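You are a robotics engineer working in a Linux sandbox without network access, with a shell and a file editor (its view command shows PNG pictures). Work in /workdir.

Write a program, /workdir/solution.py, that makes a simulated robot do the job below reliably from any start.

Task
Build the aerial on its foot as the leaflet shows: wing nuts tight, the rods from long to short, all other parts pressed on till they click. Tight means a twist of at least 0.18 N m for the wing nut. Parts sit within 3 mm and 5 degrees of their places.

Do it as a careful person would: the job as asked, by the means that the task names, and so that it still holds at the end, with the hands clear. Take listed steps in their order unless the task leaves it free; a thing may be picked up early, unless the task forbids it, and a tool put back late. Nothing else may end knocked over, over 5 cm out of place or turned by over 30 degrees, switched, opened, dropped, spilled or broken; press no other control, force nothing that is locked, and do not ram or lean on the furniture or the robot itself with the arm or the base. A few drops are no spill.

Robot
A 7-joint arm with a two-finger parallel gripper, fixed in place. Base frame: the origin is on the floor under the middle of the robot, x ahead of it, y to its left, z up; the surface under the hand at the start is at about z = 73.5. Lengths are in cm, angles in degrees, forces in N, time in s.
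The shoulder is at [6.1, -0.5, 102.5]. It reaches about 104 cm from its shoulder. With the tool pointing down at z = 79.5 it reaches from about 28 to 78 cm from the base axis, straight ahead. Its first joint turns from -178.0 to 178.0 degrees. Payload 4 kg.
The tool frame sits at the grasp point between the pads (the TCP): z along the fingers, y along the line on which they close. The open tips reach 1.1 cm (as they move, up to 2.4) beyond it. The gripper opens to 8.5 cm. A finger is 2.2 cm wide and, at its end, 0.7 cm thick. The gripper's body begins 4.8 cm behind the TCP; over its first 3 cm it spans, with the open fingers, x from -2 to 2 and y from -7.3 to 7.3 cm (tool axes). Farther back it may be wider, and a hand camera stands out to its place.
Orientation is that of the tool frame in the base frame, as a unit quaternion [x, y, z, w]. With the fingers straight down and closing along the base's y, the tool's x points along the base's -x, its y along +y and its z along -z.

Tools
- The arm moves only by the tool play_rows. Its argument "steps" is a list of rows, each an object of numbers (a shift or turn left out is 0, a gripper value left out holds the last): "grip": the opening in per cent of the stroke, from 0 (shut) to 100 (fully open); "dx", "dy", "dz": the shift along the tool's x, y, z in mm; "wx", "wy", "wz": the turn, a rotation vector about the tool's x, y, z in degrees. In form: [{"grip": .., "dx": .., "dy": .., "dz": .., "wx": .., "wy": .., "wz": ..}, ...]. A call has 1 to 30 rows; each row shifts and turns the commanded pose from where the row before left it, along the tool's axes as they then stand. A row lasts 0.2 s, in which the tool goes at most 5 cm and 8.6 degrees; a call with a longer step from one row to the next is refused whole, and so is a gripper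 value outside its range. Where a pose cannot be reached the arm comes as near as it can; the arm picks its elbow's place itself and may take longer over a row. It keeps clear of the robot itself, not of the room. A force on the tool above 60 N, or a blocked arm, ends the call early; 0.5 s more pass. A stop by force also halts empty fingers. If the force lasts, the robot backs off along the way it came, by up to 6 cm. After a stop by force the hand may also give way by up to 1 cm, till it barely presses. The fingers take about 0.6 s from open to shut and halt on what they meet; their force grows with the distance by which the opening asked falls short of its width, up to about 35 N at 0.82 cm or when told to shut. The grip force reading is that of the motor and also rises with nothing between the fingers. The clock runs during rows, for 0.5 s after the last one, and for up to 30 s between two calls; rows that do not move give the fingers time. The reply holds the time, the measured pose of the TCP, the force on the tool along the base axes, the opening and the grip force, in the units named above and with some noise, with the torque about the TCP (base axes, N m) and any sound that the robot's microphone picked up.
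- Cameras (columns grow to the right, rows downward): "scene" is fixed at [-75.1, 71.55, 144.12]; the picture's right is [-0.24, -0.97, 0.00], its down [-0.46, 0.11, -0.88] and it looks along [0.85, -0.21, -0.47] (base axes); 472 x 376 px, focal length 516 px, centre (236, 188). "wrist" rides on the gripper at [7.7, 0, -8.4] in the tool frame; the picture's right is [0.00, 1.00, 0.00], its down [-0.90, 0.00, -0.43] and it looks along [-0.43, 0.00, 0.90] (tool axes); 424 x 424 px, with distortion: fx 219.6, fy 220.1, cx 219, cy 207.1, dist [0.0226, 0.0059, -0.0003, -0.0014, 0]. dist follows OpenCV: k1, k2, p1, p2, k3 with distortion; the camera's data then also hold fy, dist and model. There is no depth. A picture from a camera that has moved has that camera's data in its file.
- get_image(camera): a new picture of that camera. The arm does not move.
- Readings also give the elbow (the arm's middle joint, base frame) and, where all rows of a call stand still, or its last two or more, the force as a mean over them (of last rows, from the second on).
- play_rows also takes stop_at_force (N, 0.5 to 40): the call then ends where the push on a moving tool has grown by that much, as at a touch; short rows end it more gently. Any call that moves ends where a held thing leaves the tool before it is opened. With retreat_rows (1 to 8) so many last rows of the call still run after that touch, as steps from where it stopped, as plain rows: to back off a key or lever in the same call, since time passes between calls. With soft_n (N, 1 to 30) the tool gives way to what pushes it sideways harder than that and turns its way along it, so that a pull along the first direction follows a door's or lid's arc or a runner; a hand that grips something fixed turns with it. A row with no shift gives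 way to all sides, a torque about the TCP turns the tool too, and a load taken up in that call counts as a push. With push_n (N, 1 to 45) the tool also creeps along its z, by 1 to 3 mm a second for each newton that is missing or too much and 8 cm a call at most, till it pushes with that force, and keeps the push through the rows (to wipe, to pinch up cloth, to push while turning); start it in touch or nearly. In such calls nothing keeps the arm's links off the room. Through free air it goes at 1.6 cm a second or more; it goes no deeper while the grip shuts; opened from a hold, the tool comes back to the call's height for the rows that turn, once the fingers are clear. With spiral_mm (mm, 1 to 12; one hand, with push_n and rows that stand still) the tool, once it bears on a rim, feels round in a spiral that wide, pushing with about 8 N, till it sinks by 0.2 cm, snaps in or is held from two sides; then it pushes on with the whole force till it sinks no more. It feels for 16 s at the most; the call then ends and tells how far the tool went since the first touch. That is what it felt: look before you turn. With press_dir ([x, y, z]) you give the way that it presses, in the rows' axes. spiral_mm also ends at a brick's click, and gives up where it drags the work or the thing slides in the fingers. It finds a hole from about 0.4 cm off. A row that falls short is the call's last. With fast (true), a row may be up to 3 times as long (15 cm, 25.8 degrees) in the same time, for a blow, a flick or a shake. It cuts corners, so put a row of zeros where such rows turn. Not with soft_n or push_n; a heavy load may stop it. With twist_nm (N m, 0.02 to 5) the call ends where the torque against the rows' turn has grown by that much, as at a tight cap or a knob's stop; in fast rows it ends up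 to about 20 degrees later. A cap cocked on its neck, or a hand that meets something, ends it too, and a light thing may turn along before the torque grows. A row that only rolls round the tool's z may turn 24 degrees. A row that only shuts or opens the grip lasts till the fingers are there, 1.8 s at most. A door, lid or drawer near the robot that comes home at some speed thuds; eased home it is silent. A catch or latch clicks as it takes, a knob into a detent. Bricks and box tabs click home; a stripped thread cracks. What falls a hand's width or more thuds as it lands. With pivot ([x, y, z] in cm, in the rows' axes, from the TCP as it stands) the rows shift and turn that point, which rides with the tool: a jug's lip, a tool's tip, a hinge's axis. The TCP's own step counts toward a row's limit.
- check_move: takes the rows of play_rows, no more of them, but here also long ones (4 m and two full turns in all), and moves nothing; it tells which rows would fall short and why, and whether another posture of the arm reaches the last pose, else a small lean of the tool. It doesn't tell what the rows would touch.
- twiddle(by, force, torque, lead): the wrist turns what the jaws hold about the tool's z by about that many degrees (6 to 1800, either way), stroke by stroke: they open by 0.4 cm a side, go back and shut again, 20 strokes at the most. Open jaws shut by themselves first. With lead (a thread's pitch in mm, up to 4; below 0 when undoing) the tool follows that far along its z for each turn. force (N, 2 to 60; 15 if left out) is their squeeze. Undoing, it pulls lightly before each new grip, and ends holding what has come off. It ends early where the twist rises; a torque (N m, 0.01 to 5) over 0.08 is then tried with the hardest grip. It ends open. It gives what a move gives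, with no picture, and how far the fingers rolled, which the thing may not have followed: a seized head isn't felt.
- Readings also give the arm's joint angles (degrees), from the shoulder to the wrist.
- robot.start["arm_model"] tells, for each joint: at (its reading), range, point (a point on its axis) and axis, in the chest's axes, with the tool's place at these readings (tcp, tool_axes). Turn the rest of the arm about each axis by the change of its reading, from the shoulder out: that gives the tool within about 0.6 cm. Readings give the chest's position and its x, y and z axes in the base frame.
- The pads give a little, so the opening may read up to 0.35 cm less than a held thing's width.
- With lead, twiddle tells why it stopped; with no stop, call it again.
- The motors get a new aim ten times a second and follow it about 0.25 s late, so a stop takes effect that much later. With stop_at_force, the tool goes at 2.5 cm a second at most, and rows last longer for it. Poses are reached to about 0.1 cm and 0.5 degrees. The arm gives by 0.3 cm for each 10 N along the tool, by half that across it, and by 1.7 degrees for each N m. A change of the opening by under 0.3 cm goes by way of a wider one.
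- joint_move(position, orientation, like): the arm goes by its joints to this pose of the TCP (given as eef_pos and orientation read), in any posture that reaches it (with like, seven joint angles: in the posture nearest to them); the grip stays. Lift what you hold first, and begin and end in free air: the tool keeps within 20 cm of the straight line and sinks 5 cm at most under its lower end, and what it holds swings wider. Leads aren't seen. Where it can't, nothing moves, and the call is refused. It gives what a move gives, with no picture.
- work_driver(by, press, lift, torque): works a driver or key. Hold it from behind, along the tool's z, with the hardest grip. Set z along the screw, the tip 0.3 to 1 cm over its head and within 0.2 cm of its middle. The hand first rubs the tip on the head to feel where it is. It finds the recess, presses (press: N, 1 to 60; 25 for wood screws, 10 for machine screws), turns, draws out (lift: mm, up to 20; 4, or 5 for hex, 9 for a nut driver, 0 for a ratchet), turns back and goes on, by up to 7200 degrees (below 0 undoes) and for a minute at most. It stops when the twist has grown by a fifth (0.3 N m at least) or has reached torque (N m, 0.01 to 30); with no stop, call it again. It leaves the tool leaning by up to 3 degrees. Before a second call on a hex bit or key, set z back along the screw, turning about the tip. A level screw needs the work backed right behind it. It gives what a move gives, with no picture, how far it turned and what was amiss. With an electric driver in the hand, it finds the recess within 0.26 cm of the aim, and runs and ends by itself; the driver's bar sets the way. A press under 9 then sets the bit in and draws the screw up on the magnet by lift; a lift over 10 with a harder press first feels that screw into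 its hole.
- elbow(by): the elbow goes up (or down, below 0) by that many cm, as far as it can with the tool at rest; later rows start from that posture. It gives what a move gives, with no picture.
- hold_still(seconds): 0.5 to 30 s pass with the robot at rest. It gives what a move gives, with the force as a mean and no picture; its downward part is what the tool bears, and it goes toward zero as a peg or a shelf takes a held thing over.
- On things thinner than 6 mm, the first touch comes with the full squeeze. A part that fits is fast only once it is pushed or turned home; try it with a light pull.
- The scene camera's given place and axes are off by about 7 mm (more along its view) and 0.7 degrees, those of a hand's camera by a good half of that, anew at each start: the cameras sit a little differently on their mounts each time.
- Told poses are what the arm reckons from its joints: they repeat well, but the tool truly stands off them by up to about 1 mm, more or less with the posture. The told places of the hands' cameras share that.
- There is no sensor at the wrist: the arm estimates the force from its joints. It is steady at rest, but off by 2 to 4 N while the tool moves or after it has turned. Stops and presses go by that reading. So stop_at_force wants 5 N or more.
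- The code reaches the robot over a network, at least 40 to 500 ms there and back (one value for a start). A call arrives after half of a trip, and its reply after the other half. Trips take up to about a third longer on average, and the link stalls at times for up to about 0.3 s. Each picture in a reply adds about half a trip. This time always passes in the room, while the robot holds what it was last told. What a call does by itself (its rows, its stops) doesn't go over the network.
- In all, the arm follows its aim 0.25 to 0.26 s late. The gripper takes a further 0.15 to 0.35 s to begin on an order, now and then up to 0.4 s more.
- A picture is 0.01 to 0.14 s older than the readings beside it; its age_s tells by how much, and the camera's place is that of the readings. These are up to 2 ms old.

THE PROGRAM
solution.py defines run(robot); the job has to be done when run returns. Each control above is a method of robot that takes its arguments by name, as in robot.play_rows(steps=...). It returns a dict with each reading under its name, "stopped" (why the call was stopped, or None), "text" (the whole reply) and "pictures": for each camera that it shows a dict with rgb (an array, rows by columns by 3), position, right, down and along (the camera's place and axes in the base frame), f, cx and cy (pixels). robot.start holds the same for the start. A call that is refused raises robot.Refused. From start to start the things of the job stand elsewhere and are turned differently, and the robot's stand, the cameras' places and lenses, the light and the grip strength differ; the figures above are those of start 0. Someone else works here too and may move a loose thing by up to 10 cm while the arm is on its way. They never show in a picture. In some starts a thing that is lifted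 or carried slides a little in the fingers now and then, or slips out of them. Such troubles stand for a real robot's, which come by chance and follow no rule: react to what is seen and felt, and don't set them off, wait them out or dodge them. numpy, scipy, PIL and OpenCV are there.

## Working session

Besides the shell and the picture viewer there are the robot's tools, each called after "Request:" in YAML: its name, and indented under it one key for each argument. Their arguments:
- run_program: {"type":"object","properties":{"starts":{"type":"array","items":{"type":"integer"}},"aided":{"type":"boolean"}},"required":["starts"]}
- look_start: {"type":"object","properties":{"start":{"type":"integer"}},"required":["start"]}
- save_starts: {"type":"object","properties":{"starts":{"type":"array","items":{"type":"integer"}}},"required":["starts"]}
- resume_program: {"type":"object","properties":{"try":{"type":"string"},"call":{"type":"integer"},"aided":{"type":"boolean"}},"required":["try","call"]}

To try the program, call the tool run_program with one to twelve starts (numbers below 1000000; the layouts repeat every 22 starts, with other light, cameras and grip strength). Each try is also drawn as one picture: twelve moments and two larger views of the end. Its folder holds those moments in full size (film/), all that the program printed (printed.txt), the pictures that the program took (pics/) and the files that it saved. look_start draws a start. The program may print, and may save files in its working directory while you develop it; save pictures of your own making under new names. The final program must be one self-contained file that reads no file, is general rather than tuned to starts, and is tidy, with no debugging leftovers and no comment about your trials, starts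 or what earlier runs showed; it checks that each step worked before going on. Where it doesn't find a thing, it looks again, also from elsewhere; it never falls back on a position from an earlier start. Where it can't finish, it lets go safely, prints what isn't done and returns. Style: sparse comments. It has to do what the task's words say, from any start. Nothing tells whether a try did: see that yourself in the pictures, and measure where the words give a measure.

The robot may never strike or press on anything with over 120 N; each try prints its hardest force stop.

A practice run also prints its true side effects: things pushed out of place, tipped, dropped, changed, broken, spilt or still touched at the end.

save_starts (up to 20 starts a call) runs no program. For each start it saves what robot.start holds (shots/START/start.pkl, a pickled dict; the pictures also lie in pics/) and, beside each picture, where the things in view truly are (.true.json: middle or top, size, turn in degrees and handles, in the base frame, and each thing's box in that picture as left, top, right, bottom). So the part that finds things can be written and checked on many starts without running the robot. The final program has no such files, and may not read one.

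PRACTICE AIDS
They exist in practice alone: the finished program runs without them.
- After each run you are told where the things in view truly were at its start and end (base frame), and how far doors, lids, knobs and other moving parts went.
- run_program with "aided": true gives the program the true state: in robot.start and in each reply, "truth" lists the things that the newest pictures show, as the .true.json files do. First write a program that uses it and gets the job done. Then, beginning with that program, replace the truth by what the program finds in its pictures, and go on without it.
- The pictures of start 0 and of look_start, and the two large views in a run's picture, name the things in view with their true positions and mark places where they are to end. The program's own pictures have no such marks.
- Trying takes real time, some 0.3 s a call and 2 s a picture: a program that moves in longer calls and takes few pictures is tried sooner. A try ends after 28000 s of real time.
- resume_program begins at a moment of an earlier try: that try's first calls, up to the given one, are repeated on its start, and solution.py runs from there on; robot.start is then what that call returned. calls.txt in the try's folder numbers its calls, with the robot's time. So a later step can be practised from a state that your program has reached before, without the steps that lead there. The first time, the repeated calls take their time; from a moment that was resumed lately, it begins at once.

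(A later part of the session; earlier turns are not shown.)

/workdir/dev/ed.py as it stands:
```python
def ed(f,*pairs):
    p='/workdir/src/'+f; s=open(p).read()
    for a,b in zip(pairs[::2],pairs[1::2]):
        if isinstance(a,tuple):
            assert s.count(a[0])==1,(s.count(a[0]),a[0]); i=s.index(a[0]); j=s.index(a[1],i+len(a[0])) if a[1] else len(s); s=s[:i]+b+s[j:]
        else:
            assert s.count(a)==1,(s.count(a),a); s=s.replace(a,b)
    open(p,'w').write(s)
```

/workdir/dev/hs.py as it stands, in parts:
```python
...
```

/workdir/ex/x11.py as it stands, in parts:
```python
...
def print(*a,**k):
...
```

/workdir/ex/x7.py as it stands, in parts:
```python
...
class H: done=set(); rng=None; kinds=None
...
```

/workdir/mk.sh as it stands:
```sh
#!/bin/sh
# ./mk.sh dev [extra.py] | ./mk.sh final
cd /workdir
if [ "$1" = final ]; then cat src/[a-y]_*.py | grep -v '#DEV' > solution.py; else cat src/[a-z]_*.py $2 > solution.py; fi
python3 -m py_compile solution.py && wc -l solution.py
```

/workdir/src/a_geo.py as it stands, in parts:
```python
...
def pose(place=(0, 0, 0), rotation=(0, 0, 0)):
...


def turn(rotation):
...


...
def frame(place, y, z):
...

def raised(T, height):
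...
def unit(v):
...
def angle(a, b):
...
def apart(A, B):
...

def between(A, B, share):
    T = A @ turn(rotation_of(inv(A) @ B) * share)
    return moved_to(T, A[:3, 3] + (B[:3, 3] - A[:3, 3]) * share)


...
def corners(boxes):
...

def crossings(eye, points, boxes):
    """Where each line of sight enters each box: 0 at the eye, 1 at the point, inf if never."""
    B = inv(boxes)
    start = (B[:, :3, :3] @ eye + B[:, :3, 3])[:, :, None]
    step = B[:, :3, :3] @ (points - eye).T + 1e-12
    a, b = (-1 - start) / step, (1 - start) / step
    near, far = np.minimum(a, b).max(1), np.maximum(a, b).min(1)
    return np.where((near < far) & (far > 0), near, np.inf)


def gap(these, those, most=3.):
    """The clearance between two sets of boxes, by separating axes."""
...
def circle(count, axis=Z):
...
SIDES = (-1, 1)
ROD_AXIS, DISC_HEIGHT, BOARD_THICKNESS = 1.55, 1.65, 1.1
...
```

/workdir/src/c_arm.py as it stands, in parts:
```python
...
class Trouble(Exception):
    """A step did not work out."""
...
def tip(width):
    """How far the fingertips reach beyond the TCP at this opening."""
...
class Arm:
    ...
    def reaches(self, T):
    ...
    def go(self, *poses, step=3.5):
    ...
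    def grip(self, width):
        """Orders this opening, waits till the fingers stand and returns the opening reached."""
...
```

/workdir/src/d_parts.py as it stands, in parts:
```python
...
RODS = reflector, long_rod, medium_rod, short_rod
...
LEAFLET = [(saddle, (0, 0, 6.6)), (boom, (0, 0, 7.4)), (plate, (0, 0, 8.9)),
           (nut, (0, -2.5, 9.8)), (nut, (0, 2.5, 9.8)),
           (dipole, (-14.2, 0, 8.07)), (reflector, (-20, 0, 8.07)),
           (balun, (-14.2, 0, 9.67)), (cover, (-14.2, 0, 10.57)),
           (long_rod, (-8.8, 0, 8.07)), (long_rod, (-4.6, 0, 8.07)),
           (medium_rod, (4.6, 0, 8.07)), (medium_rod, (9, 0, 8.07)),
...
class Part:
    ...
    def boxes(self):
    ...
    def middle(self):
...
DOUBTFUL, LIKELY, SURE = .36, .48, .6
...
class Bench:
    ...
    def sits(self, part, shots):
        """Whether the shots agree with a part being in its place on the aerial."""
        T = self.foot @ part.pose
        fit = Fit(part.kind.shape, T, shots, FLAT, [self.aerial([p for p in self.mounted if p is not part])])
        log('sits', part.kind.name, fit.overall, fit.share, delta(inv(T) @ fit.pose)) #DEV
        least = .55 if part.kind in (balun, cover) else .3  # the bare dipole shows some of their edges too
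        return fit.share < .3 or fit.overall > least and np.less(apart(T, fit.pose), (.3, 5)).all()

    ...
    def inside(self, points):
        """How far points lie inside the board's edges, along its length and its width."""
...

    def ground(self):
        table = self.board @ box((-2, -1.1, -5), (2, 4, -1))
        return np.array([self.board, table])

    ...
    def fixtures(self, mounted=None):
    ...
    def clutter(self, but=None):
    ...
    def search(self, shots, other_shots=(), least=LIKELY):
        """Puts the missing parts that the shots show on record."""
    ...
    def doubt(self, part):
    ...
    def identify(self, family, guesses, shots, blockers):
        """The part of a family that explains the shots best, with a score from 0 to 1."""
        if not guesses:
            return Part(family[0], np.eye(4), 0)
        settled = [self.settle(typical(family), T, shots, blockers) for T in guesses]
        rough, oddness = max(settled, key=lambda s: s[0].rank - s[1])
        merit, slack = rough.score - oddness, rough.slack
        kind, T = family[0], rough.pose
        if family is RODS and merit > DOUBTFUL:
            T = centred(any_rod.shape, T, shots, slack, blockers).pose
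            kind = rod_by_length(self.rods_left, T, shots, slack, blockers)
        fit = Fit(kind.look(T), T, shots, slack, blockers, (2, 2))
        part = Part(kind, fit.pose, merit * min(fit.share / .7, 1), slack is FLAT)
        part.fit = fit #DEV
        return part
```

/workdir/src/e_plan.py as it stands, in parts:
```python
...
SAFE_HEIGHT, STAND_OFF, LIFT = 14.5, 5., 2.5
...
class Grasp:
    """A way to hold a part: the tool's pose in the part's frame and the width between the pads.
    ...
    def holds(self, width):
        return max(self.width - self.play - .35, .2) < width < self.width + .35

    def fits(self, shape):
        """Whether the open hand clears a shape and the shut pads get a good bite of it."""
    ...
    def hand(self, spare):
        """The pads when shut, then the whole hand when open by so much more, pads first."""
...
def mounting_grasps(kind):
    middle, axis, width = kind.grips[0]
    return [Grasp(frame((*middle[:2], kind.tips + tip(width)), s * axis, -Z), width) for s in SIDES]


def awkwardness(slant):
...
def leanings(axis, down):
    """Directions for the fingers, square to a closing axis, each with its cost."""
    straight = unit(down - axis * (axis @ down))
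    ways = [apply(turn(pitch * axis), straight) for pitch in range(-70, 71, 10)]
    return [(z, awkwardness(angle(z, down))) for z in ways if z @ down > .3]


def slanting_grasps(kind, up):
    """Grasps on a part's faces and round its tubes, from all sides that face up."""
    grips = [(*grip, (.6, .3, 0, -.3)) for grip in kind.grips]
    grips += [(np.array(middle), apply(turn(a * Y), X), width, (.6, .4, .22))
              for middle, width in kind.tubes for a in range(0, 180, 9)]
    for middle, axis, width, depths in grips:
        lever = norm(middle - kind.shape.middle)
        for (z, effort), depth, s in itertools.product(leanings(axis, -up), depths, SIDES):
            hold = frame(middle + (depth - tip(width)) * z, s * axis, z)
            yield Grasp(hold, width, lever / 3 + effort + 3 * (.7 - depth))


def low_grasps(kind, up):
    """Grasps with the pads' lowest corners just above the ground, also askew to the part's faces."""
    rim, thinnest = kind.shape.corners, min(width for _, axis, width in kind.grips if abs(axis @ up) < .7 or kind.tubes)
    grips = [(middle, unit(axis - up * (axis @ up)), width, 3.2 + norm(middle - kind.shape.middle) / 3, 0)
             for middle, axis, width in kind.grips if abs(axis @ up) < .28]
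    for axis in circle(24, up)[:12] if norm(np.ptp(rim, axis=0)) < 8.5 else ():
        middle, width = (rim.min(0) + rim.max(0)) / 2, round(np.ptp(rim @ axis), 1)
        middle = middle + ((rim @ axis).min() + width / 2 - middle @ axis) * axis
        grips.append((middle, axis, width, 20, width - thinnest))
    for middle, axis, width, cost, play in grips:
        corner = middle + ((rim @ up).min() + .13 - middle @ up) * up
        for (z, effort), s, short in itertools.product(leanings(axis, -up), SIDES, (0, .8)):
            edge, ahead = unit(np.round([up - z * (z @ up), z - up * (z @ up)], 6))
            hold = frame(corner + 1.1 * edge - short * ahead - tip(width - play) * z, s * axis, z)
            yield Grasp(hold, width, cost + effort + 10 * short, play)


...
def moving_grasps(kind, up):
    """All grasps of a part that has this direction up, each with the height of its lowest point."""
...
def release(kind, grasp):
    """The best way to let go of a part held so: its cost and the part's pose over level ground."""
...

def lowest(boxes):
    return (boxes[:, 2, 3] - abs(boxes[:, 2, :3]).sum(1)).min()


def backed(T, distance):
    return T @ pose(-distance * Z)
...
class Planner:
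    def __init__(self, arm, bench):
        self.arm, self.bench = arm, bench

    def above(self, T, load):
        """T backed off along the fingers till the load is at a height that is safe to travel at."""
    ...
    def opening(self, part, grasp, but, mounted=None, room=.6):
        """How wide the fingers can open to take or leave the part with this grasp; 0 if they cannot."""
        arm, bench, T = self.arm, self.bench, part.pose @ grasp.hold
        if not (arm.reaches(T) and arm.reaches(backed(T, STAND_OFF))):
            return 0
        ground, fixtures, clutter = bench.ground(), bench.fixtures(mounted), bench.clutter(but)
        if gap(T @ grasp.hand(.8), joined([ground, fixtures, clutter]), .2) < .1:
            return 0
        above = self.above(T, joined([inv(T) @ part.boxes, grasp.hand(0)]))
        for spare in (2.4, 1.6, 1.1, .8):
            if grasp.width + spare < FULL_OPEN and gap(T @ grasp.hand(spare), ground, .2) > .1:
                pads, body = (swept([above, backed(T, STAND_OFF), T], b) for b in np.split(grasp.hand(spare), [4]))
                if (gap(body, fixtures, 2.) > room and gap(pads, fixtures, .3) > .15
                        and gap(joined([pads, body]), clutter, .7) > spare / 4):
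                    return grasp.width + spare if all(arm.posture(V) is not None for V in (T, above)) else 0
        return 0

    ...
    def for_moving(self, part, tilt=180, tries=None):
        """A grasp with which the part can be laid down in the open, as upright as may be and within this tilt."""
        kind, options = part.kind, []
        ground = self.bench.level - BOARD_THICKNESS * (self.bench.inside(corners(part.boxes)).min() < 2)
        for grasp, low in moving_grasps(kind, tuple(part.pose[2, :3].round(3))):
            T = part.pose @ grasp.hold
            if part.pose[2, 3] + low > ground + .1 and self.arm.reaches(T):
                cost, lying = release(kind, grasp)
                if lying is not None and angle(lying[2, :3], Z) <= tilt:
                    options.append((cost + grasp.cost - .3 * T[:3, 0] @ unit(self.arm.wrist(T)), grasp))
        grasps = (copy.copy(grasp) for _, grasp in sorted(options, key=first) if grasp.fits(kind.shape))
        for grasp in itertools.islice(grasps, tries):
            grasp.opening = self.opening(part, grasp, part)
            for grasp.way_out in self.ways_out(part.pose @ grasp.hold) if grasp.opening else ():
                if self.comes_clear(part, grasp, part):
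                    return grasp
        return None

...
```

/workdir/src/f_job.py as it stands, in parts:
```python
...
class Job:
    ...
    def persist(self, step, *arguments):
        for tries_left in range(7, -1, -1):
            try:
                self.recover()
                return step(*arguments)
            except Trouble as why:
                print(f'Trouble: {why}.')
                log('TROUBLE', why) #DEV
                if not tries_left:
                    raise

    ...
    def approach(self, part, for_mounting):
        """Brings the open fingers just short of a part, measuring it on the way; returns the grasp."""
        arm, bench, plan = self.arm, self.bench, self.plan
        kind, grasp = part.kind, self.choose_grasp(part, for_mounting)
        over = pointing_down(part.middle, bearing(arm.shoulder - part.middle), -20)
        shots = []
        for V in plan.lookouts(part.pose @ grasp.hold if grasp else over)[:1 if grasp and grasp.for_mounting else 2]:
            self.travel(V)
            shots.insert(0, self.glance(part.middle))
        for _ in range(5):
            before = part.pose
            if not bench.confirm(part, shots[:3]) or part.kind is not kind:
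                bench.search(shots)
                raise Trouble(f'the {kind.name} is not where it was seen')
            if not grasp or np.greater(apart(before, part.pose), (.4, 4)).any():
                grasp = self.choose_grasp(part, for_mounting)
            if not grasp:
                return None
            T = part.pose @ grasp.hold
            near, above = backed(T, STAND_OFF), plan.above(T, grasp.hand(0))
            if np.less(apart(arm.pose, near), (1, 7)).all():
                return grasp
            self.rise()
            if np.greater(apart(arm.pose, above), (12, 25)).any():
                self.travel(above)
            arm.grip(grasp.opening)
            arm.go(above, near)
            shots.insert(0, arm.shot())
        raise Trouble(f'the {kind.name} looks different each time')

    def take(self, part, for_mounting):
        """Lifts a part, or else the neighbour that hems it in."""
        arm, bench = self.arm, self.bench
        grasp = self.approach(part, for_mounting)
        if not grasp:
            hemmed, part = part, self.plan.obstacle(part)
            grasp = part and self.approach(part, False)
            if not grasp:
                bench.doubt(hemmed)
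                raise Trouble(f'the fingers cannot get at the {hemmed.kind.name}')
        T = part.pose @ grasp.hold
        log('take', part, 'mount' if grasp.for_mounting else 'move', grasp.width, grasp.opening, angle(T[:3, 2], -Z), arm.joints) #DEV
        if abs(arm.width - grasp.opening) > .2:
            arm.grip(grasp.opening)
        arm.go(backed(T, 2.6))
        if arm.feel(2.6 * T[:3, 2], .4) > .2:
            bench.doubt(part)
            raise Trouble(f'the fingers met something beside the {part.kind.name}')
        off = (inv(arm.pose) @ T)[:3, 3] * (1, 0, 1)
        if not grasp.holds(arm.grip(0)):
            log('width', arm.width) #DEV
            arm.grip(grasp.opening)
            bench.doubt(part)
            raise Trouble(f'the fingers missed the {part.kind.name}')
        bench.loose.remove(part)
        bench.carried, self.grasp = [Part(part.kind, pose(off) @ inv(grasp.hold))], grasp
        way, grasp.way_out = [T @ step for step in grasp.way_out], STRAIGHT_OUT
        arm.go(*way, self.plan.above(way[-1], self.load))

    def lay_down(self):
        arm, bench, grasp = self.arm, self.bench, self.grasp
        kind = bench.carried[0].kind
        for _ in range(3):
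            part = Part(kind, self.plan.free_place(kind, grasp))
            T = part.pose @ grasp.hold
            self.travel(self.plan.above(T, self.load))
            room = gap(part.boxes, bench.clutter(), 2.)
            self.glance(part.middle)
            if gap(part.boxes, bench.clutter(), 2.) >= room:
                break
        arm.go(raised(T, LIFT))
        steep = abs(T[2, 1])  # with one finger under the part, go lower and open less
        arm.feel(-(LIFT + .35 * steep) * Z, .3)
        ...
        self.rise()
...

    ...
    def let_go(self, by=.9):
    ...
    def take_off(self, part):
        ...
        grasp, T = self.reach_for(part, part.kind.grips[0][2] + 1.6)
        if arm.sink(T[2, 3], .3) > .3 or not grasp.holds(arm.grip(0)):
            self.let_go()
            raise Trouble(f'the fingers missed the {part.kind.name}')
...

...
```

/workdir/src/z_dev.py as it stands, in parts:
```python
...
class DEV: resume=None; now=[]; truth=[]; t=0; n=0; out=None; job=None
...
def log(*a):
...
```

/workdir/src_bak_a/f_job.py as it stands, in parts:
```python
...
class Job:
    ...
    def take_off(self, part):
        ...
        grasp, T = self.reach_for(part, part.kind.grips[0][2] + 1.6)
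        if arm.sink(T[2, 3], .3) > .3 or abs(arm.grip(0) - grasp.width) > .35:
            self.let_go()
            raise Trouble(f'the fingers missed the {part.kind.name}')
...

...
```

```bash
cd /workdir && cat dev/g1.py; timeout 500 python3 dev/g1.py 033_start16:wing:0; awk '/DROP wing/{f=1} f' runs/033_start13/log.txt | grep -E "take|width|TROU|laid|MOUNTED|DROP" | sed -e 's/wing n//g' | cut -c1-95; grep -h -B1 " width" runs/033_start{5,9,16}/log.txt runs/02[5-8]*/log.txt | cut -c1-90 | grep -v '^--' | paste - - | sed -e 's/([^)]*)//' -e 's/ e[-0-9.,]*//' | awk '{$1="";$2=""; print}' | cut -c1-110
```

```text
exec(open('/workdir/dev/util.py').read())
for a in sys.argv[1:]:
    run,name,nth=a.split(':'); kind=[k for n,k in KINDS.items() if n.startswith(name)][0]; R=records(run)
    n=[int(l.split()[1][1:]) for l in open('/workdir/runs/%s/log.txt'%run) if 'cannot get at the '+name in l][int(nth)]
    cam,b=restore(R[n]); pl=Planner(Arm(FakeRobot),b); p=min(b.on_record(kind),key=lambda p:norm(p.middle-R[n]['tool'][:3,3])); b.confirm(p,[mkshot(d,cam) for d in R[n-1:n+1]])
    t=time.time(); g=pl.for_moving(p)
    print(a,show(p),apply(inv(b.foot),p.middle).round(1),'%.0fs'%(time.time()-t),g and ('w%.1f s%.0f'%(g.width,angle((p.pose@g.hold)[:3,2],-Z)),(inv(b.foot)[:3,:3]@(p.pose@g.hold)[:3,:3]@g.way_out[-1][:3,3]).round()),flush=True)
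033_start16:wing:0 <wing n 0.44 (54.8,21.9) t135 e-0.12,-0.12,0.03 y6 T141> [ 6.1 -4.1  1.3] 0s None
 604 #91 DROP ut 0.50 [-13 4.32 17]
 604 #91 TROUBLE dropped
 652 #98 take < 0.50 (41.8,46.2) t117 e-0.08,-0.08,-0.11 y-1 T118> move 2.50 4.90 10.00 [51 57 
 657 #98 width 1.12
 658 #98 TROUBLE the fingers missed the ut
 666 #100 take < 0.75 (65.8,37.0) t0 e-0.07,-0.08,-0.05 y1> mount 2.95 5.35 0.00 [32 69 1.10 29
 788 #102 MOUNTED < 1.00 (48.3,31.2) t0 e-0.12,-0.06,-1.64 y1 T1>
 888 #114 take < 0.54 (41.3,46.8) t96 e-0.01,-0.08,0.02 y-1 T96> move 3.00 4.10 70.00 [96 84 29
 894 #114 width 0.00
 896 #114 TROUBLE the fingers missed the ut
 969 #124 TROUBLE the ut is not where it was seen
1056 #135 take < 0.49 (41.5,45.5) t117 e-0.15,-0.20,-0.11 y-1 T118> move 3.10 5.50 20.00 [51 69
1061 #135 width 1.15
1063 #135 TROUBLE the fingers missed the ut
1139 #146 take < 0.74 (42.1,46.8) t96 e-0.12,-0.13,0.02 y1 T96> move 1.70 4.10 20.93 [59 69 -.7
1144 #146 width 0.94
1146 #146 TROUBLE the fingers missed the ut
1223 #156 TROUBLE the ut is not where it was seen
1301 #167 take < 0.52 (42.0,46.7) t96 e-0.06,-0.07,0.02 y-1 T96> move 2.50 4.90 0.00 [52 50 -1.
1318 #168 laid < 1.00 (38.5,22.4) t96 e0.36,0.08,-14.38 y35 T96>
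1333 #171 take < 0.64 (38.0,22.2) t96 e-0.05,-0.17,0.02 y2 T96> move 2.95 5.35 50.00 [83 48 6.4
1357 #172 laid < 1.00 (39.4,22.4) t0 e1.26,-0.01,0.25 y-9 T96>
1363 #174 take < 0.78 (39.3,22.3) t0 e-0.04,-0.05,-0.05 y-1> mount 2.95 5.35 0.00 [34 31 .20 11
1380 #174 DROP ut 0.90 [-.40 .86 17]
1380 #174 TROUBLE dropped
1407 #181 take < 0.69 (50.5,34.4) t1 e-0.06,-0.11,-0.04 y-1> move 1.35 3.75 19.68 [29 26 -9.40 
1413 #181 width 0.36
1414 #181 TROUBLE the fingers missed the ut
1484 #191 TROUBLE the ut is not where it was seen
  take <wing n 0.71 t96 y-1 T96> move 2.95 5.35 10.00 640 #102 width 1.93
  take <wing n 0.62 t96 y-1 T96> move 2.95 5.35 10.00 697 #109 width 1.59
  take <cover 0.76 t0 y0> move 3.60 6.00 0.00 [65 64 170 #28 width 0.00
  take <saddle 0.38 t0 y-1> mount 3.60 6.00 0.00 [64 196 #27 width 0.00
  take <cover 0.85 t0 y0> move 3.60 6.00 0.00 [61 59 - 140 #25 width 0.00
  take <wing n 0.79 t0 y0> move 1.35 2.95 20.00 [-1 504 #52 width 0.36
  take <saddle 0.78 t0 y-1> mount 3.60 6.00 0.00 [46 93 #16 width 0.00
  take <medium 0.51 t0 y3 T1> move 1.80 2.90 0.00 [7.1 122 #22 width 0.00
  take <wing n 0.81 t0 y-0> move 2.95 5.35 0.00 [24 6 204 #34 width 0.00
  take <saddle 0.42 t0 y-0> mount 3.60 6.00 0.00 [44 61 95 #16 width 0.00
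  take <medium 0.63 t90 y-13 T90> move 0.70 3.10 13. 2091 #313 width 0.00
  take <medium 0.62 t90 y-3 T90> move 0.70 3.10 13.4 2125 #320 width 0.00
  take <medium 0.60 t180 y0 T176> move 0.70 3.10 10 2286 #346 width 0.00
  take <reflec 0.65 t90 y-8 T90> move 0.70 2.30 18. 1009 #100 width 0.00
  take <reflec 0.57 t180 y0 T180> move 2.20 4.60 40.00 284 #39 width 2.92
  take <cover 0.62 t0 y-0> move 3.60 6.00 30.00 [33 6 960 #186 width 0.00
```

```bash
cd /workdir && cat > /tmp/e.py <<'EOF'
exec(open('/workdir/dev/ed.py').read())
ed('e_plan.py',
'''def lowest(boxes):
    return (boxes[:, 2, 3] - abs(boxes[:, 2, :3]).sum(1)).min()


''','',
'''        self.arm, self.bench = arm, bench

''','''        self.arm, self.bench, self.failed = arm, bench, []

    def avoid(self, T):
        """Rules out, for a while, a tool pose in which the fingers did not get hold of a part."""
        self.failed = [T, T @ turn(180 * Z), *self.failed[:8]]

''',
'''        if not (arm.reaches(T) and arm.reaches(backed(T, STAND_OFF))):
            return 0
''','''        if not (arm.reaches(T) and arm.reaches(backed(T, STAND_OFF))) or any(near(T, F, .5, 15) for F in self.failed):
            return 0
''',
'''        kind, options = part.kind, []
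        ground = self.bench.level - BOARD_THICKNESS * (self.bench.inside(corners(part.boxes)).min() < 2)
''','''        kind, ground, options = part.kind, self.bench.floor(part), []
''',
'''        return max(self.width - self.play - .35, .2) < width < self.width + .35
''','''        return abs(width - self.width) < .35 if self.for_mounting else .2 < width < self.width + .75
''',
'''    return [Grasp(frame((*middle[:2], kind.tips + tip(width)), s * axis, -Z), width) for s in SIDES]
''','''    return [Grasp(frame((*middle[:2], kind.tips + tip(width)), s * axis, -Z), width) for s in SIDES]
''')
ed('a_geo.py','''def between(''','''def near(A, B, distance, degrees):
    return np.less(apart(A, B), (distance, degrees)).all()


def between(''','''def crossings(''','''def lowest(boxes):
    return (boxes[:, 2, 3] - abs(boxes[:, 2, :3]).sum(1)).min()


def crossings(''')
ed('d_parts.py','np.less(apart(T, fit.pose), (.3, 5)).all()','near(T, fit.pose, .3, 5)',
'''    def ground(self):''','''    def floor(self, part):
        """The lowest height that a part can reach down to where it lies."""
        return self.level - BOARD_THICKNESS * (self.inside(corners(part.boxes)).min() < 2)

    def ground(self):''',
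'''        part.fit = fit #DEV
''','''        part.pose = raised(part.pose, max(self.floor(part) - lowest(part.boxes), 0))
        part.fit = fit #DEV
''')
ed('f_job.py','if not grasp or np.greater(apart(before, part.pose), (.4, 4)).any():','if not grasp or not near(before, part.pose, .4, 4):',
'''            near, above = backed(T, STAND_OFF), plan.above(T, grasp.hand(0))
            if np.less(apart(arm.pose, near), (1, 7)).all():''','''            short, above = backed(T, STAND_OFF), plan.above(T, grasp.hand(0))
            if near(arm.pose, short, 1, 7):''','if np.greater(apart(arm.pose, above), (12, 25)).any():','if not near(arm.pose, above, 12, 25):',
'arm.go(above, near)','arm.go(above, short)',
'''            bench.doubt(part)
            raise Trouble(f'the fingers met something beside the {part.kind.name}')
''','''            self.note_miss(part, T)
            raise Trouble(f'the fingers met something beside the {part.kind.name}')
''',
'''            bench.doubt(part)
            raise Trouble(f'the fingers missed the {part.kind.name}')
        bench.loose.remove(part)''','''            self.note_miss(part, T)
            raise Trouble(f'the fingers missed the {part.kind.name}')
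        bench.loose.remove(part)''',
'''    def lay_down(self):''','''    def note_miss(self, part, T):
        self.plan.avoid(T)
        if part.score < LIKELY:
            self.bench.doubt(part)

    def lay_down(self):''',
'range(7, -1, -1)','reversed(range(12))',
'or not grasp.holds(arm.grip(0)):\n            self.let_go()','or abs(arm.grip(0) - grasp.width) > .35:\n            self.let_go()')
EOF
python3 /tmp/e.py;  timeout 500 python3 dev/g1.py 033_start16:wing:0; grep -n "np.less\|np.greater" src/*.py
```

```text
033_start16:wing:0 <wing n 0.44 (54.8,21.9) t135 e-0.12,-0.12,0.14 y6 T141> [ 6.1 -4.1  1.4] 1s ('w3.0 s60', array([ 1., -2.,  1.]))
src/a_geo.py:94:    return np.less(apart(A, B), (distance, degrees)).all()
```

```bash
cd /workdir && awk '$1>990 && $1<1001' runs/033_start3/calls.log | cut -c1-200; awk '$1>1280 && $1<1290' runs/033_start16/calls.log | cut -c1-200; python3 - <<'EOF'
import glob,collections,re
C=collections.defaultdict(lambda:[0,0,0])
for f in sorted(glob.glob('/workdir/runs/0[23]*/log.txt')):
    if f.split('/')[-2][:3]<'025': continue
    k=None
    for l in open(f):
        m=re.search(r'take <(\w+).* move [\d.]+ [\d.]+ (\d+)',l)
        if m: k=(m[1] if m[1]=='wing' else 'o',round(int(m[2])/10)*10); C[k][0]+=1
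        elif ' take ' in l: k=None
        if k and 'met something' in l: C[k][1]+=1
        if k and 'fingers missed' in l: C[k][2]+=1
print(sorted(C.items()))
EOF
```

```text
992.0 play_rows 1 62.94117647058823  [26.37, 30.97, 90.51] F [0.8, -1.0, -2.1] T [-0.21, -0.12, 0.2] w 5.32 0.1 j [110, 48, 15, 113, 50, 72, -156]   
994.4 play_rows 8   [38.12, 35.41, 78.26] F [-0.5, -1.6, 1.7] T [-0.17, 0.34, 0.35] w 5.32 0.1 j [96, 69, 20, 96, 53, 62, -154]   
996.1 play_rows 1   [40.08, 34.35, 77.41] F [-0.4, 0.4, -1.1] T [-0.47, -0.12, 0.0] w 5.32 0.1 j [96, 69, 22, 100, 58, 56, -159]   
998.6 play_rows 7  {'stop_at_force': 7.5} [42.06, 33.49, 76.7] F [0.3, -1.3, 3.3] T [0.1, 0.44, 0.12] w 5.32 0.0 j [94, 70, 23, 101, 60, 54, -160]  stopped in row 7: the force on the tool changed by a
999.6 play_rows 1  {'stop_at_force': 7.5} [42.13, 33.51, 76.62] F [-1.8, 0.0, 2.2] T [0.23, 0.21, 0.08] w 5.32 0.1 j [94, 70, 23, 101, 61, 53, -160]   
1280.2 joint_move 0   [52.99, 6.01, 90.94] F [1.7, 2.0, 0.0] T [-0.42, 0.06, 0.35] w 5.4 0.0 j [-28, 52, -1, 97, -61, 83, 150]   
1281.1 play_rows 1 63.529411764705884  [52.98, 6.02, 90.92] F [1.5, 2.0, -0.1] T [-0.42, 0.1, 0.25] w 5.4 0.0 j [-28, 52, -1, 97, -61, 83, 150]   
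1283.3 play_rows 6   [54.04, 15.37, 78.4] F [2.0, 1.1, -1.6] T [-0.27, 0.12, 0.43] w 5.4 0.1 j [-21, 67, -6, 98, -70, 68, 162]   
1285.1 play_rows 1   [54.26, 17.54, 77.43] F [1.8, 1.5, -0.8] T [-0.26, 0.11, 0.59] w 5.4 0.1 j [-19, 69, -7, 97, -73, 69, 164]   
1287.4 play_rows 7  {'stop_at_force': 7.5} [54.46, 19.44, 76.92] F [0.2, -1.4, -1.0] T [0.05, -0.02, 0.11] w 5.4 0.1 j [-18, 70, -8, 97, -74, 66, 165]  stopped in row 7: the force on the tool changed 
1288.7 play_rows 2  {'stop_at_force': 7.5} [54.55, 19.44, 76.85] F [-0.9, 0.8, 3.2] T [-0.1, -0.01, -0.29] w 5.4 0.1 j [-18, 70, -8, 97, -74, 66, 164]  stopped in row 2: the force on the tool changed 
[(('o', 0), [316, 3, 3]), (('o', 10), [30, 0, 3]), (('o', 20), [27, 0, 1]), (('o', 30), [26, 0, 1]), (('o', 40), [21, 0, 1]), (('o', 50), [11, 0, 0]), (('o', 60), [1, 0, 0]), (('wing', 0), [7, 0, 1]), (('wing', 10), [13, 0, 4]), (('wing', 20), [9, 0, 5]), (('wing', 30), [1, 0, 0]), (('wing', 40), [1, 0, 0]), (('wing', 50), [2, 0, 0]), (('wing', 70), [3, 2, 1])]
```

```bash
cd /workdir && cat > /tmp/e.py <<'EOF'
exec(open('/workdir/dev/ed.py').read())
ed('e_plan.py','''    return [(z, awkwardness(angle(z, down))) for z in ways if z @ down > .3]
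''','''    return [(z, awkwardness(angle(z, down)) + max(angle(z, down) - 52, 0)) for z in ways if z @ down > .3]
''')
EOF
python3 /tmp/e.py;  timeout 500 python3 dev/g1.py 033_start16:wing:0; (cat ex/x7.py; cat <<'EOF'
_print=print
def print(*a,**k):
    if k or not str(a[0]).startswith(('Trouble','One view')): _print(*a,**k)
H.kinds=(nut,dipole,balun,cover,*RODS)
H.done={LEAFLET[i] for i in (10,11,14)}
EOF
) > ex/x12.py; ./mk.sh dev ex/x12.py
```

```text
033_start16:wing:0 <wing n 0.44 (54.8,21.9) t135 e-0.12,-0.12,0.14 y6 T141> [ 6.1 -4.1  1.4] 1s ('w3.0 s40', array([ 1., -1.,  2.]))
2188 solution.py
```

Request:
run_program:
  starts: [3,16,8,21]
  aided: true

```text
start 3: the program ran to its end; ended at 2391 s after 1213 calls; force stops 0; side effects: none; picture: runs/034_start3/film.png
truly, at the start (base frame, cm): aerial foot middle [53.5, 29.5, 80.0], turned -45.0 degrees; boom saddle middle [42.2, 37.3, 75.3], turned -45.0 degrees; aerial boom middle [43.6, 19.7, 75.3], turned -45.0 degrees; clamp plate middle [61.3, 18.2, 75.0], turned -45.0 degrees; wing nut middle [31.5, 37.1, 75.5], turned 46.0 degrees; wing nut middle [75.2, 25.8, 75.5], turned -60.0 degrees; reflector rod middle [34.4, 64.2, 75.7], turned 136.0 degrees; dipole loop middle [30.2, 52.8, 75.8], turned -45.0 degrees; balun block middle [41.2, 56.7, 75.6], turned -66.0 degrees; dipole cover middle [20.9, 52.6, 75.3], turned -2.0 degrees; long director rod middle [78.0, -5.9, 75.7], turned -14.0 degrees; long director rod middle [83.1, 22.3, 75.5], turned -28.0 degrees; medium director rod middle [67.5, 11.2, 75.7], turned -45.0 degrees; medium director rod middle [79.4, 7.8, 75.7], turned -45.0 degrees; short director rod middle [92.0, 0.6, 74.6], turned 34.0 degrees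; short director rod middle [47.3, 7.1, 75.7], turned -133.0 degrees
truly, at the end (base frame, cm): aerial foot middle [53.9, 30.0, 80.0], turned -40.0 degrees; boom saddle middle [54.0, 30.0, 81.9], turned -40.0 degrees; aerial boom middle [53.2, 30.8, 82.7], turned -40.0 degrees; clamp plate middle [53.9, 30.0, 83.9], turned -41.0 degrees; wing nut middle [52.3, 28.1, 85.3], turned 22.0 degrees; wing nut middle [55.6, 31.9, 85.3], turned -51.0 degrees; reflector rod middle [38.7, 43.0, 83.8], turned -40.0 degrees; dipole loop middle [43.2, 39.2, 83.9], turned -39.0 degrees; dipole cover middle [43.2, 39.2, 86.0], turned 140.0 degrees; long director rod middle [50.5, 33.0, 83.8], turned -40.0 degrees; long director rod middle [47.3, 35.7, 83.8], turned -40.0 degrees; medium director rod middle [57.5, 27.1, 83.8], turned -40.0 degrees; medium director rod middle [60.9, 24.3, 83.8], turned -40.0 degrees; short director rod middle [67.6, 18.6, 83.8], turned 140.0 degrees; short director rod middle [64.3, 21.4, 83.8], turned -40.0 degrees; beige work board middle [51.1, 27.0, 74.0], turned -45.0 degrees
Not mounted: nothing.
Wing nuts tight: 2 of 2. Clicks missing: 0.

start 16: the program ran to its end; ended at 2656 s after 1319 calls; force stops 0; side effects: none; picture: runs/034_start16/film.png
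truly, at the start (base frame, cm): aerial foot middle [53.5, 29.5, 80.0], turned -45.0 degrees; boom saddle middle [42.2, 37.3, 75.3], turned -45.0 degrees; aerial boom middle [43.6, 19.7, 75.3], turned -45.0 degrees; clamp plate middle [41.4, 11.2, 75.0], turned 35.0 degrees; wing nut middle [68.0, 21.4, 75.5], turned 168.0 degrees; wing nut middle [66.3, 34.4, 75.5], turned 81.0 degrees; reflector rod middle [21.3, 54.7, 75.7], turned -30.0 degrees; dipole loop middle [30.2, 52.8, 75.8], turned -45.0 degrees; balun block middle [53.1, 49.6, 75.6], turned 19.0 degrees; dipole cover middle [40.6, 49.8, 75.3], turned 179.0 degrees; long director rod middle [77.7, 1.1, 75.7], turned -45.0 degrees; long director rod middle [74.3, 12.9, 75.7], turned -45.0 degrees; medium director rod middle [67.5, 11.2, 75.7], turned -45.0 degrees; medium director rod middle [91.4, -2.2, 74.6], turned 111.0 degrees; short director rod middle [82.2, 10.4, 75.7], turned -45.0 degrees; short director rod middle [72.6, 6.2, 75.7], turned -45.0 degrees
truly, at the end (base frame, cm): aerial foot middle [54.0, 28.7, 80.0], turned -54.0 degrees; boom saddle middle [54.0, 28.7, 81.9], turned -53.0 degrees; aerial boom middle [53.3, 29.6, 82.7], turned -53.0 degrees; clamp plate middle [53.9, 28.7, 83.9], turned 126.0 degrees; wing nut middle [52.0, 27.3, 85.3], turned -151.0 degrees; wing nut middle [56.0, 30.2, 85.3], turned 126.0 degrees; reflector rod middle [42.0, 44.7, 83.8], turned -53.0 degrees; dipole loop middle [45.5, 40.0, 83.9], turned 127.0 degrees; balun block middle [45.5, 40.0, 85.3], turned -54.0 degrees; dipole cover middle [42.0, 36.2, 75.3], turned 39.0 degrees; long director rod middle [51.2, 32.4, 83.8], turned -53.0 degrees; long director rod middle [48.7, 35.7, 83.8],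 turned 127.0 degrees; medium director rod middle [56.8, 25.0, 83.8], turned -53.0 degrees; medium director rod middle [59.4, 21.5, 83.8], turned 127.0 degrees; short director rod middle [64.7, 14.4, 83.8], turned -53.0 degrees; short director rod middle [62.0, 18.0, 83.8], turned -53.0 degrees
Not mounted: nothing.
Wing nuts tight: 2 of 2. Clicks missing: 0.

start 8: the program ran to its end; ended at 2653 s after 1282 calls; force stops 0; side effects: none; picture: runs/034_start8/film.png
truly, at the start (base frame, cm): aerial foot middle [51.9, 37.2, 80.0], turned -44.0 degrees; boom saddle middle [43.2, 56.3, 75.3], turned -11.0 degrees; aerial boom middle [42.0, 27.2, 75.3], turned -44.0 degrees; clamp plate middle [59.8, 25.9, 75.0], turned -44.0 degrees; wing nut middle [72.7, 31.4, 75.5], turned 56.0 degrees; wing nut middle [70.6, 36.9, 75.5], turned -139.0 degrees; reflector rod middle [14.5, 63.6, 74.6], turned 118.0 degrees; dipole loop middle [32.7, 63.9, 75.8], turned -44.0 degrees; balun block middle [23.5, 61.4, 75.6], turned -79.0 degrees; dipole cover middle [56.3, 50.8, 75.3], turned -141.0 degrees; long director rod middle [76.0, -2.9, 74.6], turned -142.0 degrees; long director rod middle [72.8, 20.8, 75.7], turned -44.0 degrees; medium director rod middle [66.1, 19.1, 75.7], turned -44.0 degrees; medium director rod middle [78.0, 15.8, 75.7], turned -44.0 degrees; short director rod middle [92.8, 4.4, 74.6], turned -137.0 degrees; short director rod middle [71.2, 14.0, 75.7], turned -44.0 degrees
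truly, at the end (base frame, cm): aerial foot middle [51.9, 37.2, 80.0], turned -45.0 degrees; boom saddle middle [52.0, 37.2, 81.9], turned -45.0 degrees; aerial boom middle [51.2, 38.1, 82.7], turned -44.0 degrees; clamp plate middle [51.8, 37.2, 83.9], turned -46.0 degrees; wing nut middle [50.1, 35.5, 85.3], turned -162.0 degrees; wing nut middle [53.7, 39.0, 85.3], turned 146.0 degrees; reflector rod middle [37.7, 51.3, 83.8], turned 135.0 degrees; dipole loop middle [41.9, 47.2, 83.9], turned 136.0 degrees; dipole cover middle [41.9, 47.2, 86.0], turned 135.0 degrees; long director rod middle [45.7, 43.5, 83.8], turned -44.0 degrees; long director rod middle [48.7, 40.5, 83.8], turned -44.0 degrees; medium director rod middle [55.3, 34.1, 83.8], turned -45.0 degrees; medium director rod middle [58.3, 29.3, 75.7], turned -45.0 degrees; short director rod middle [64.7, 24.8, 83.8], turned -45.0 degrees; short director rod middle [61.6, 27.9, 83.8], turned 136.0 degrees; beige work board middle [49.4, 34.7, 74.0], turned -44.0 degrees
Not mounted: nothing.
Wing nuts tight: 2 of 2. Clicks missing: 0.

start 21: the program ran to its end; ended at 1761 s after 979 calls; force stops 0; side effects: none; picture: runs/034_start21/film.png
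truly, at the start (base frame, cm): aerial foot middle [50.0, 26.0, 80.0], turned -45.0 degrees; boom saddle middle [40.1, 49.5, 75.3], turned -19.0 degrees; aerial boom middle [40.0, 16.1, 75.3], turned -45.0 degrees; clamp plate middle [57.8, 14.7, 75.0], turned -45.0 degrees; wing nut middle [52.9, 41.6, 75.5], turned 61.0 degrees; wing nut middle [46.4, 42.4, 75.5], turned -130.0 degrees; reflector rod middle [21.0, 43.9, 75.7], turned -55.0 degrees; dipole loop middle [16.5, 56.5, 74.8], turned 143.0 degrees; balun block middle [37.2, 55.5, 75.6], turned 78.0 degrees; dipole cover middle [26.0, 20.4, 75.3], turned 36.0 degrees; long director rod middle [89.1, -0.8, 74.6], turned 151.0 degrees; long director rod middle [70.8, 9.4, 75.7], turned -45.0 degrees; medium director rod middle [64.0, 7.7, 75.7], turned -45.0 degrees; medium director rod middle [71.4, -11.5, 75.7], turned -95.0 degrees; short director rod middle [79.8, 5.5, 75.7], turned 131.0 degrees; short director rod middle [69.1, 2.6, 75.7], turned -45.0 degrees
truly, at the end (base frame, cm): aerial foot middle [50.0, 26.0, 80.0], turned -46.0 degrees; boom saddle middle [50.0, 26.1, 81.9], turned -46.0 degrees; aerial boom middle [49.3, 26.9, 82.7], turned -46.0 degrees; clamp plate middle [50.0, 26.0, 83.9], turned -46.0 degrees; wing nut middle [48.2, 24.3, 85.3], turned -160.0 degrees; wing nut middle [51.8, 27.8, 85.3], turned -51.0 degrees; reflector rod middle [36.1, 40.4, 83.8], turned -45.0 degrees; dipole loop middle [40.1, 36.2, 83.9], turned 135.0 degrees; dipole cover middle [40.1, 36.2, 86.0], turned -46.0 degrees; long director rod middle [46.8, 29.4, 83.8], turned 135.0 degrees; long director rod middle [43.9, 32.4, 83.8], turned 135.0 degrees; medium director rod middle [53.3, 22.8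, 83.8], turned -46.0 degrees; medium director rod middle [56.4, 19.7, 83.8], turned -45.0 degrees; short director rod middle [62.5, 13.4, 83.8], turned 135.0 degrees; short director rod middle [59.4, 16.5, 83.8], turned -46.0 degrees; beige work board middle [47.5, 23.5, 74.0], turned -45.0 degrees
Not mounted: nothing.
Wing nuts tight: 2 of 2. Clicks missing: 0.
```

```bash
cd /workdir; python3 dev/hs.py 034 all | cut -c1-330
```

```text
== 034_start16 14 2655 #351 END cpu 353.47 MB 281 Not mounted: nothing. Wing nuts tight: 2 of 2. Clicks missing: 0. 
 M OK
 m m m m m M OK
 M OK
 M #51 DROP wing [25  17] m96 m96 !fingers missed wing nut; !wing nut is not where it was seen; M OK
 M #70 DROP wing [1 3 17] m152 m96 M OK
 M #92 DROP dipole [-16 -1 18] m55 M OK
 m M #111 DROP reflector [-20 - 18] m51 M OK
 M #126 DROP balun [-14  18] m M OK
 M #141 DROP cover [-17 -2 17] !fingers cannot get at cover; !cover is not where it was seen; !fingers cannot get at cover;++++++++ FAIL (-18.0,-5.1,10.7 t114 y-43) (-25.9,-18.5,0.7 t0 y68)
 M #258 DROP long [- -1 18] m180 m90 M !fingers missed long rod; !long rod is not where it was seen; m M OK
 m M OK
 M OK
 m M #304 DROP medium [10 - 18] m180 m90 M OK
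 M #323 DROP short [16 - 18] m180 m90 M OK
 m M OK
== 034_start21 15 1761 #217 END cpu 220.71 MB 247 Not mounted: nothing. Wing nuts tight: 2 of 2. Clicks missing: 0. 
 M OK
 m m m M OK
 M OK
 M #43 DROP wing [-14 9 17] M OK
 m180 m96 M #65 DROP wing [15 -15 17] m180 m96 M OK
 m2 M #89 DROP dipole [-21 -6 18] m33 M OK
 M #104 DROP reflector [-33 -8 18] M OK
 M #115 DROP balun [-16  18] M OK
 M #126 DROP cover [-15 -1 17] m M OK
 M #141 DROP long [-7  18] m180 m90 M OK
 m M OK
 M OK
 M #174 DROP medium [16 -2 18] m56 M OK
 M #189 DROP short [17 -1 18] m180 m90 M OK
 m M OK
== 034_start3 16 2390 #266 END cpu 246.98 MB 246 Not mounted: nothing. Wing nuts tight: 2 of 2. Clicks missing: 0. 
 M OK
 m m m m M OK
 M OK
 M !fingers missed wing nut; m M #53 DROP wing [3 -4 17] M OK
 !wing nut is not where it was seen; m118 m96 M #73 DROP wing [15 -12 17] M OK
 M #85 DROP dipole [-14  18] m55 M OK
 M #100 DROP reflector [-22 - 18] m50 M OK
 M #115 DROP balun [-15 - 18] m M OK
 M #130 DROP cover [-15 - 17] m149 m90 M OK
 m13 M #153 DROP long [-8  18] !held thing left tool; commanded pose i; pressed pressed pressed pressed M OK
 M180 !long rod does not go on; m180 m90 M OK
 m M OK
 M OK
 m M #219 DROP medium [11 - 18] m180 m90 M OK
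 M #238 DROP short [11 -11 18] m180 m90 M OK
 m M OK
== 034_start8 14 2652 #333 END cpu 329.63 MB 275 Not mounted: nothing. Wing nuts tight: 2 of 2. Clicks missing: 0. 
 M OK
 m m m m M OK
 M OK
 M #48 DROP wing [-1 -3 17] m96 m96 M OK
 m M #70 DROP wing [17 -13 17] m96 !stopped in row 5: held thing left tool; m118 m96 M OK
 M #97 DROP dipole [-15 - 18] m62 M OK
 m M #116 DROP reflector [-21 - 18] m50 M OK
 M #131 DROP balun [-26 -1 18] m M OK
 M #146 DROP cover [-14  17] m20 M OK
 m86 M #165 DROP long [4 -7 18] m36 M OK
 m90 M OK
 M OK
 m M #198 DROP medium [10 - 18] !fingers cannot get at medium rod;++++++++++ FAIL (4.7,-0.1,9.2 t0 y0) (10.2,-1.4,1.1 t180 y0) (22.4,-12.4,1.1 t0 y0)
 M #301 DROP short [14  18] m180 m180 m90 M OK
 m M OK
```

```bash
cd /workdir && grep -E "confirm" runs/034_start8/log.txt | awk '$2>="#204" && $2<"#225"' | sed -e 's/confirm <[^>]*>/c/' | head -6; cat > dev/g2.py <<'EOF'
exec(open('/workdir/dev/g1.py').read())
import collections
C=collections.Counter(); arm=pl.arm; ground=b.floor(p)
for g,low in moving_grasps(p.kind,tuple(p.pose[2,:3].round(3))):
    T=p.pose@g.hold; g=copy.copy(g)
    if p.pose[2,3]+low<=ground+.1: w='low'
    elif not arm.reaches(T): w='reach'
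    elif not g.fits(p.kind.shape): w='fits'
    elif gap(T@g.hand(.8),b.fixtures(),.2)<.1: w='fixt'
    elif gap(T@g.hand(.8),b.clutter(p),.2)<.1: w='clutter'
    elif not arm.reaches(backed(T,5)): w='reach2'
    elif not pl.opening(p,g,p): w='opening'
    elif release(p.kind,g)[1] is None: w='release'
    else: w='clear'
    C[round(g.width,1),w]+=1
print(sorted(C.items()))
EOF
timeout 550 python3 dev/g2.py 034_start8:medium:0; timeout 550 python3 dev/g2.py 034_start16:cover:1 | cut -c1-900
```

```text
 136 #21 c <medium 0.67 (66.1,19.2) t0 e-0.02,0.10,-0.04 y-1>
 140 #22 c <medium 0.70 (66.1,19.2) t0 e-0.01,0.08,-0.04 y-1>
1985 #204 c <medium 0.64 (58.3,29.4) t180 e0.02,0.15,-0.07 y-0 T180>
2002 #209 c <medium 0.64 (58.3,29.4) t180 e0.03,0.14,-0.07 y-0 T180>
2045 #219 c <medium 0.64 (58.3,29.4) t180 e0.03,0.14,-0.07 y-0 T180>
034_start8:medium:0 <medium 0.64 (58.3,29.4) t180 e0.02,0.14,-0.07 y-0 T180> [10.1 -1.3  0.6] 1s None
[((0.7, 'fixt'), 64), ((0.7, 'low'), 7236), ((0.7, 'opening'), 6), ((0.7, 'reach'), 2), ((1.8, 'fits'), 2), ((1.8, 'fixt'), 59), ((1.8, 'low'), 94), ((1.8, 'opening'), 5), ((1.8, 'reach'), 20), ((2.2, 'fits'), 211), ((2.2, 'fixt'), 69), ((2.2, 'low'), 56), ((2.2, 'reach'), 24)]
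034_start16:cover:1 <cover 0.79 (39.3,39.9) t67 e0.08,-0.05,-0.05 y0 T114> [-17.9  -5.1  10.7] 1s None
[((np.float64(3.3), 'fixt'), 48), ((np.float64(3.3), 'opening'), 8), ((np.float64(3.3), 'release'), 4), ((3.6, 'fixt'), 170), ((3.6, 'reach'), 56), ((np.float64(3.9), 'fixt'), 48), ((np.float64(3.9), 'reach'), 12), ((np.float64(4.0), 'fixt'), 60), ((4.6, 'fixt'), 72), ((4.6, 'reach'), 32), ((np.float64(4.9), 'fixt'), 60), ((np.float64(5.0), 'fixt'), 38), ((np.float64(5.0), 'reach'), 22), ((np.float64(5.5), 'fixt'), 60), ((np.float64(5.6), 'fixt'), 36), ((np.float64(5.6), 'reach'), 24), ((np.float64(5.7), 'fixt'), 52), ((np.float64(5.7), 'reach'), 8), ((np.float64(5.9), 'fixt'), 48), ((np.float64(5.9), 'reach'), 12), ((np.float64(6.0), 'fixt'), 40), ((np.float64(6.0), 'reach'), 20)]
```

```bash
cd /workdir && cat > /tmp/e.py <<'EOF'
exec(open('/workdir/dev/ed.py').read())
ed('e_plan.py','(.6, .3, 0, -.3))','(.6, .3, 0, -.3, -.8, -1.3))',
('''    rim, thinnest = kind.shape.corners''','''    for axis in circle(24, up)'''),
'''    rim, grips = kind.shape.corners, kind.grips + [(np.array(m), unit(np.cross(Y, up)), w) for m, w in kind.tubes]
    thinnest = min(width for _, axis, width in grips if abs(axis @ up) < .72)
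    grips = [(middle, unit(axis - up * (axis @ up)), width, 3.2 + norm(middle - kind.shape.middle) / 3, 0)
             for middle, axis, width in grips if abs(axis @ up) < .28]
''')
EOF
python3 /tmp/e.py; timeout 550 python3 dev/g1.py 034_start8:medium:0 034_start16:cover:1; cat dev/p2.py; grep -E "take|TROU|HEARD|track" runs/034_start3/log.txt | awk '$3!="track" || ($NF+0>1.5 || $NF+0<-1.5)' | cut -c1-100 | grep -B2 track | tail -20
```

```text
034_start8:medium:0 <medium 0.64 (58.3,29.4) t180 e0.02,0.14,-0.07 y-0 T180> [10.1 -1.3  0.6] 1s ('w0.7 s20', array([ 0., -8.,  1.]))
034_start16:cover:1 <cover 0.79 (39.3,39.9) t67 e0.08,-0.05,-0.05 y0 T114> [-17.9  -5.1  10.7] 1s ('w3.6 s40', array([-2.,  0.,  2.]))
exec(open('/workdir/dev/util.py').read())
R=records('022_start4'); rng=np.random.default_rng(int(sys.argv[1])); kinds=[k for k,_ in LEAFLET]
for kind in eval(sys.argv[3]):
  for up in kind.rests:
    out=[]; t0=time.time()
    for trial in range(4):
        cam,b=restore(R[20]); b.loose=[]; b.carried=[]; b.mounted=finished_aerial(kinds.index(kind)); arm=Arm(FakeRobot); pl=Planner(arm,b)
        while True:
            c=(rng.uniform(-20,20),rng.uniform(-4,4),0) if sys.argv[2]=='u' else (rng.uniform(-40,40),rng.uniform(-18,14),0)
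            P=b.foot@pose(c,rng.uniform(0,360)*Z)@upended(up); P=raised(P,b.level-lowest(P@kind.shape.solids)); p=Part(kind,P)
            if gap(p.boxes,b.fixtures())>.1: break
        s=''
        for _ in range(4):
            b.loose=[p]
            if pl.direct(p,p): s+='ok'; break
            g=pl.for_moving(p)
            if not g: s+='NOGRASP(%.0f,%.0f)'%c[:2]; break
            b.loose=[]
            try: P=pl.free_place(kind,g)
            except Trouble: s+='NOPLACE'; break
            s+='w%.1f %.0f>%.0f t%.0f,'%(g.width,angle((p.pose@g.hold)[:3,2],-Z),angle((P@g.hold)[:3,2],-Z),angle(P[:3,2],Z))
            P=P@turn(swing(max(kind.ups,key=P[2,:3].dot),P[2,:3])); p=Part(kind,raised(P,b.level-lowest(P@kind.shape.solids)))
        out.append(s)
    print(kind.name[:5],up.round(1),'%.0fs'%(time.time()-t0),' | '.join(out),flush=True)
1488 #153 HEARD pop, pop, pop
1488 #153 TROUBLE the held thing left the tool; the commanded pose is now the measured one
1509 #159 track 0.72 0.50 [-.11 .55 -.00 .00 .01 5.04]
--
1558 #164 HEARD pop
1603 #170 take <cover 0.87 (29.6,43.9) t0 e0.08,-0.04,0.03 y0> mount 3.60 6.00 0.00 [62 40 .80 93 -.
1614 #171 track 0.72 0.37 [.03 -.07 .00 -.00 .00 2.96]
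--
2326 #258 take <short  0.68 (92.1,0.6) t0 e0.08,-0.01,-0.02 y-0> move 0.70 1.80 33.15 [-.30 66 1.00 
2357 #261 take <short  0.77 (71.4,1.9) t0 e0.05,-0.03,-0.02 y0> mount 1.80 4.20 0.00 [2.00 58 1.60 5
2371 #262 track 0.68 0.31 [-.09 -.12 -.00 .00 -.00 -3.82]
```

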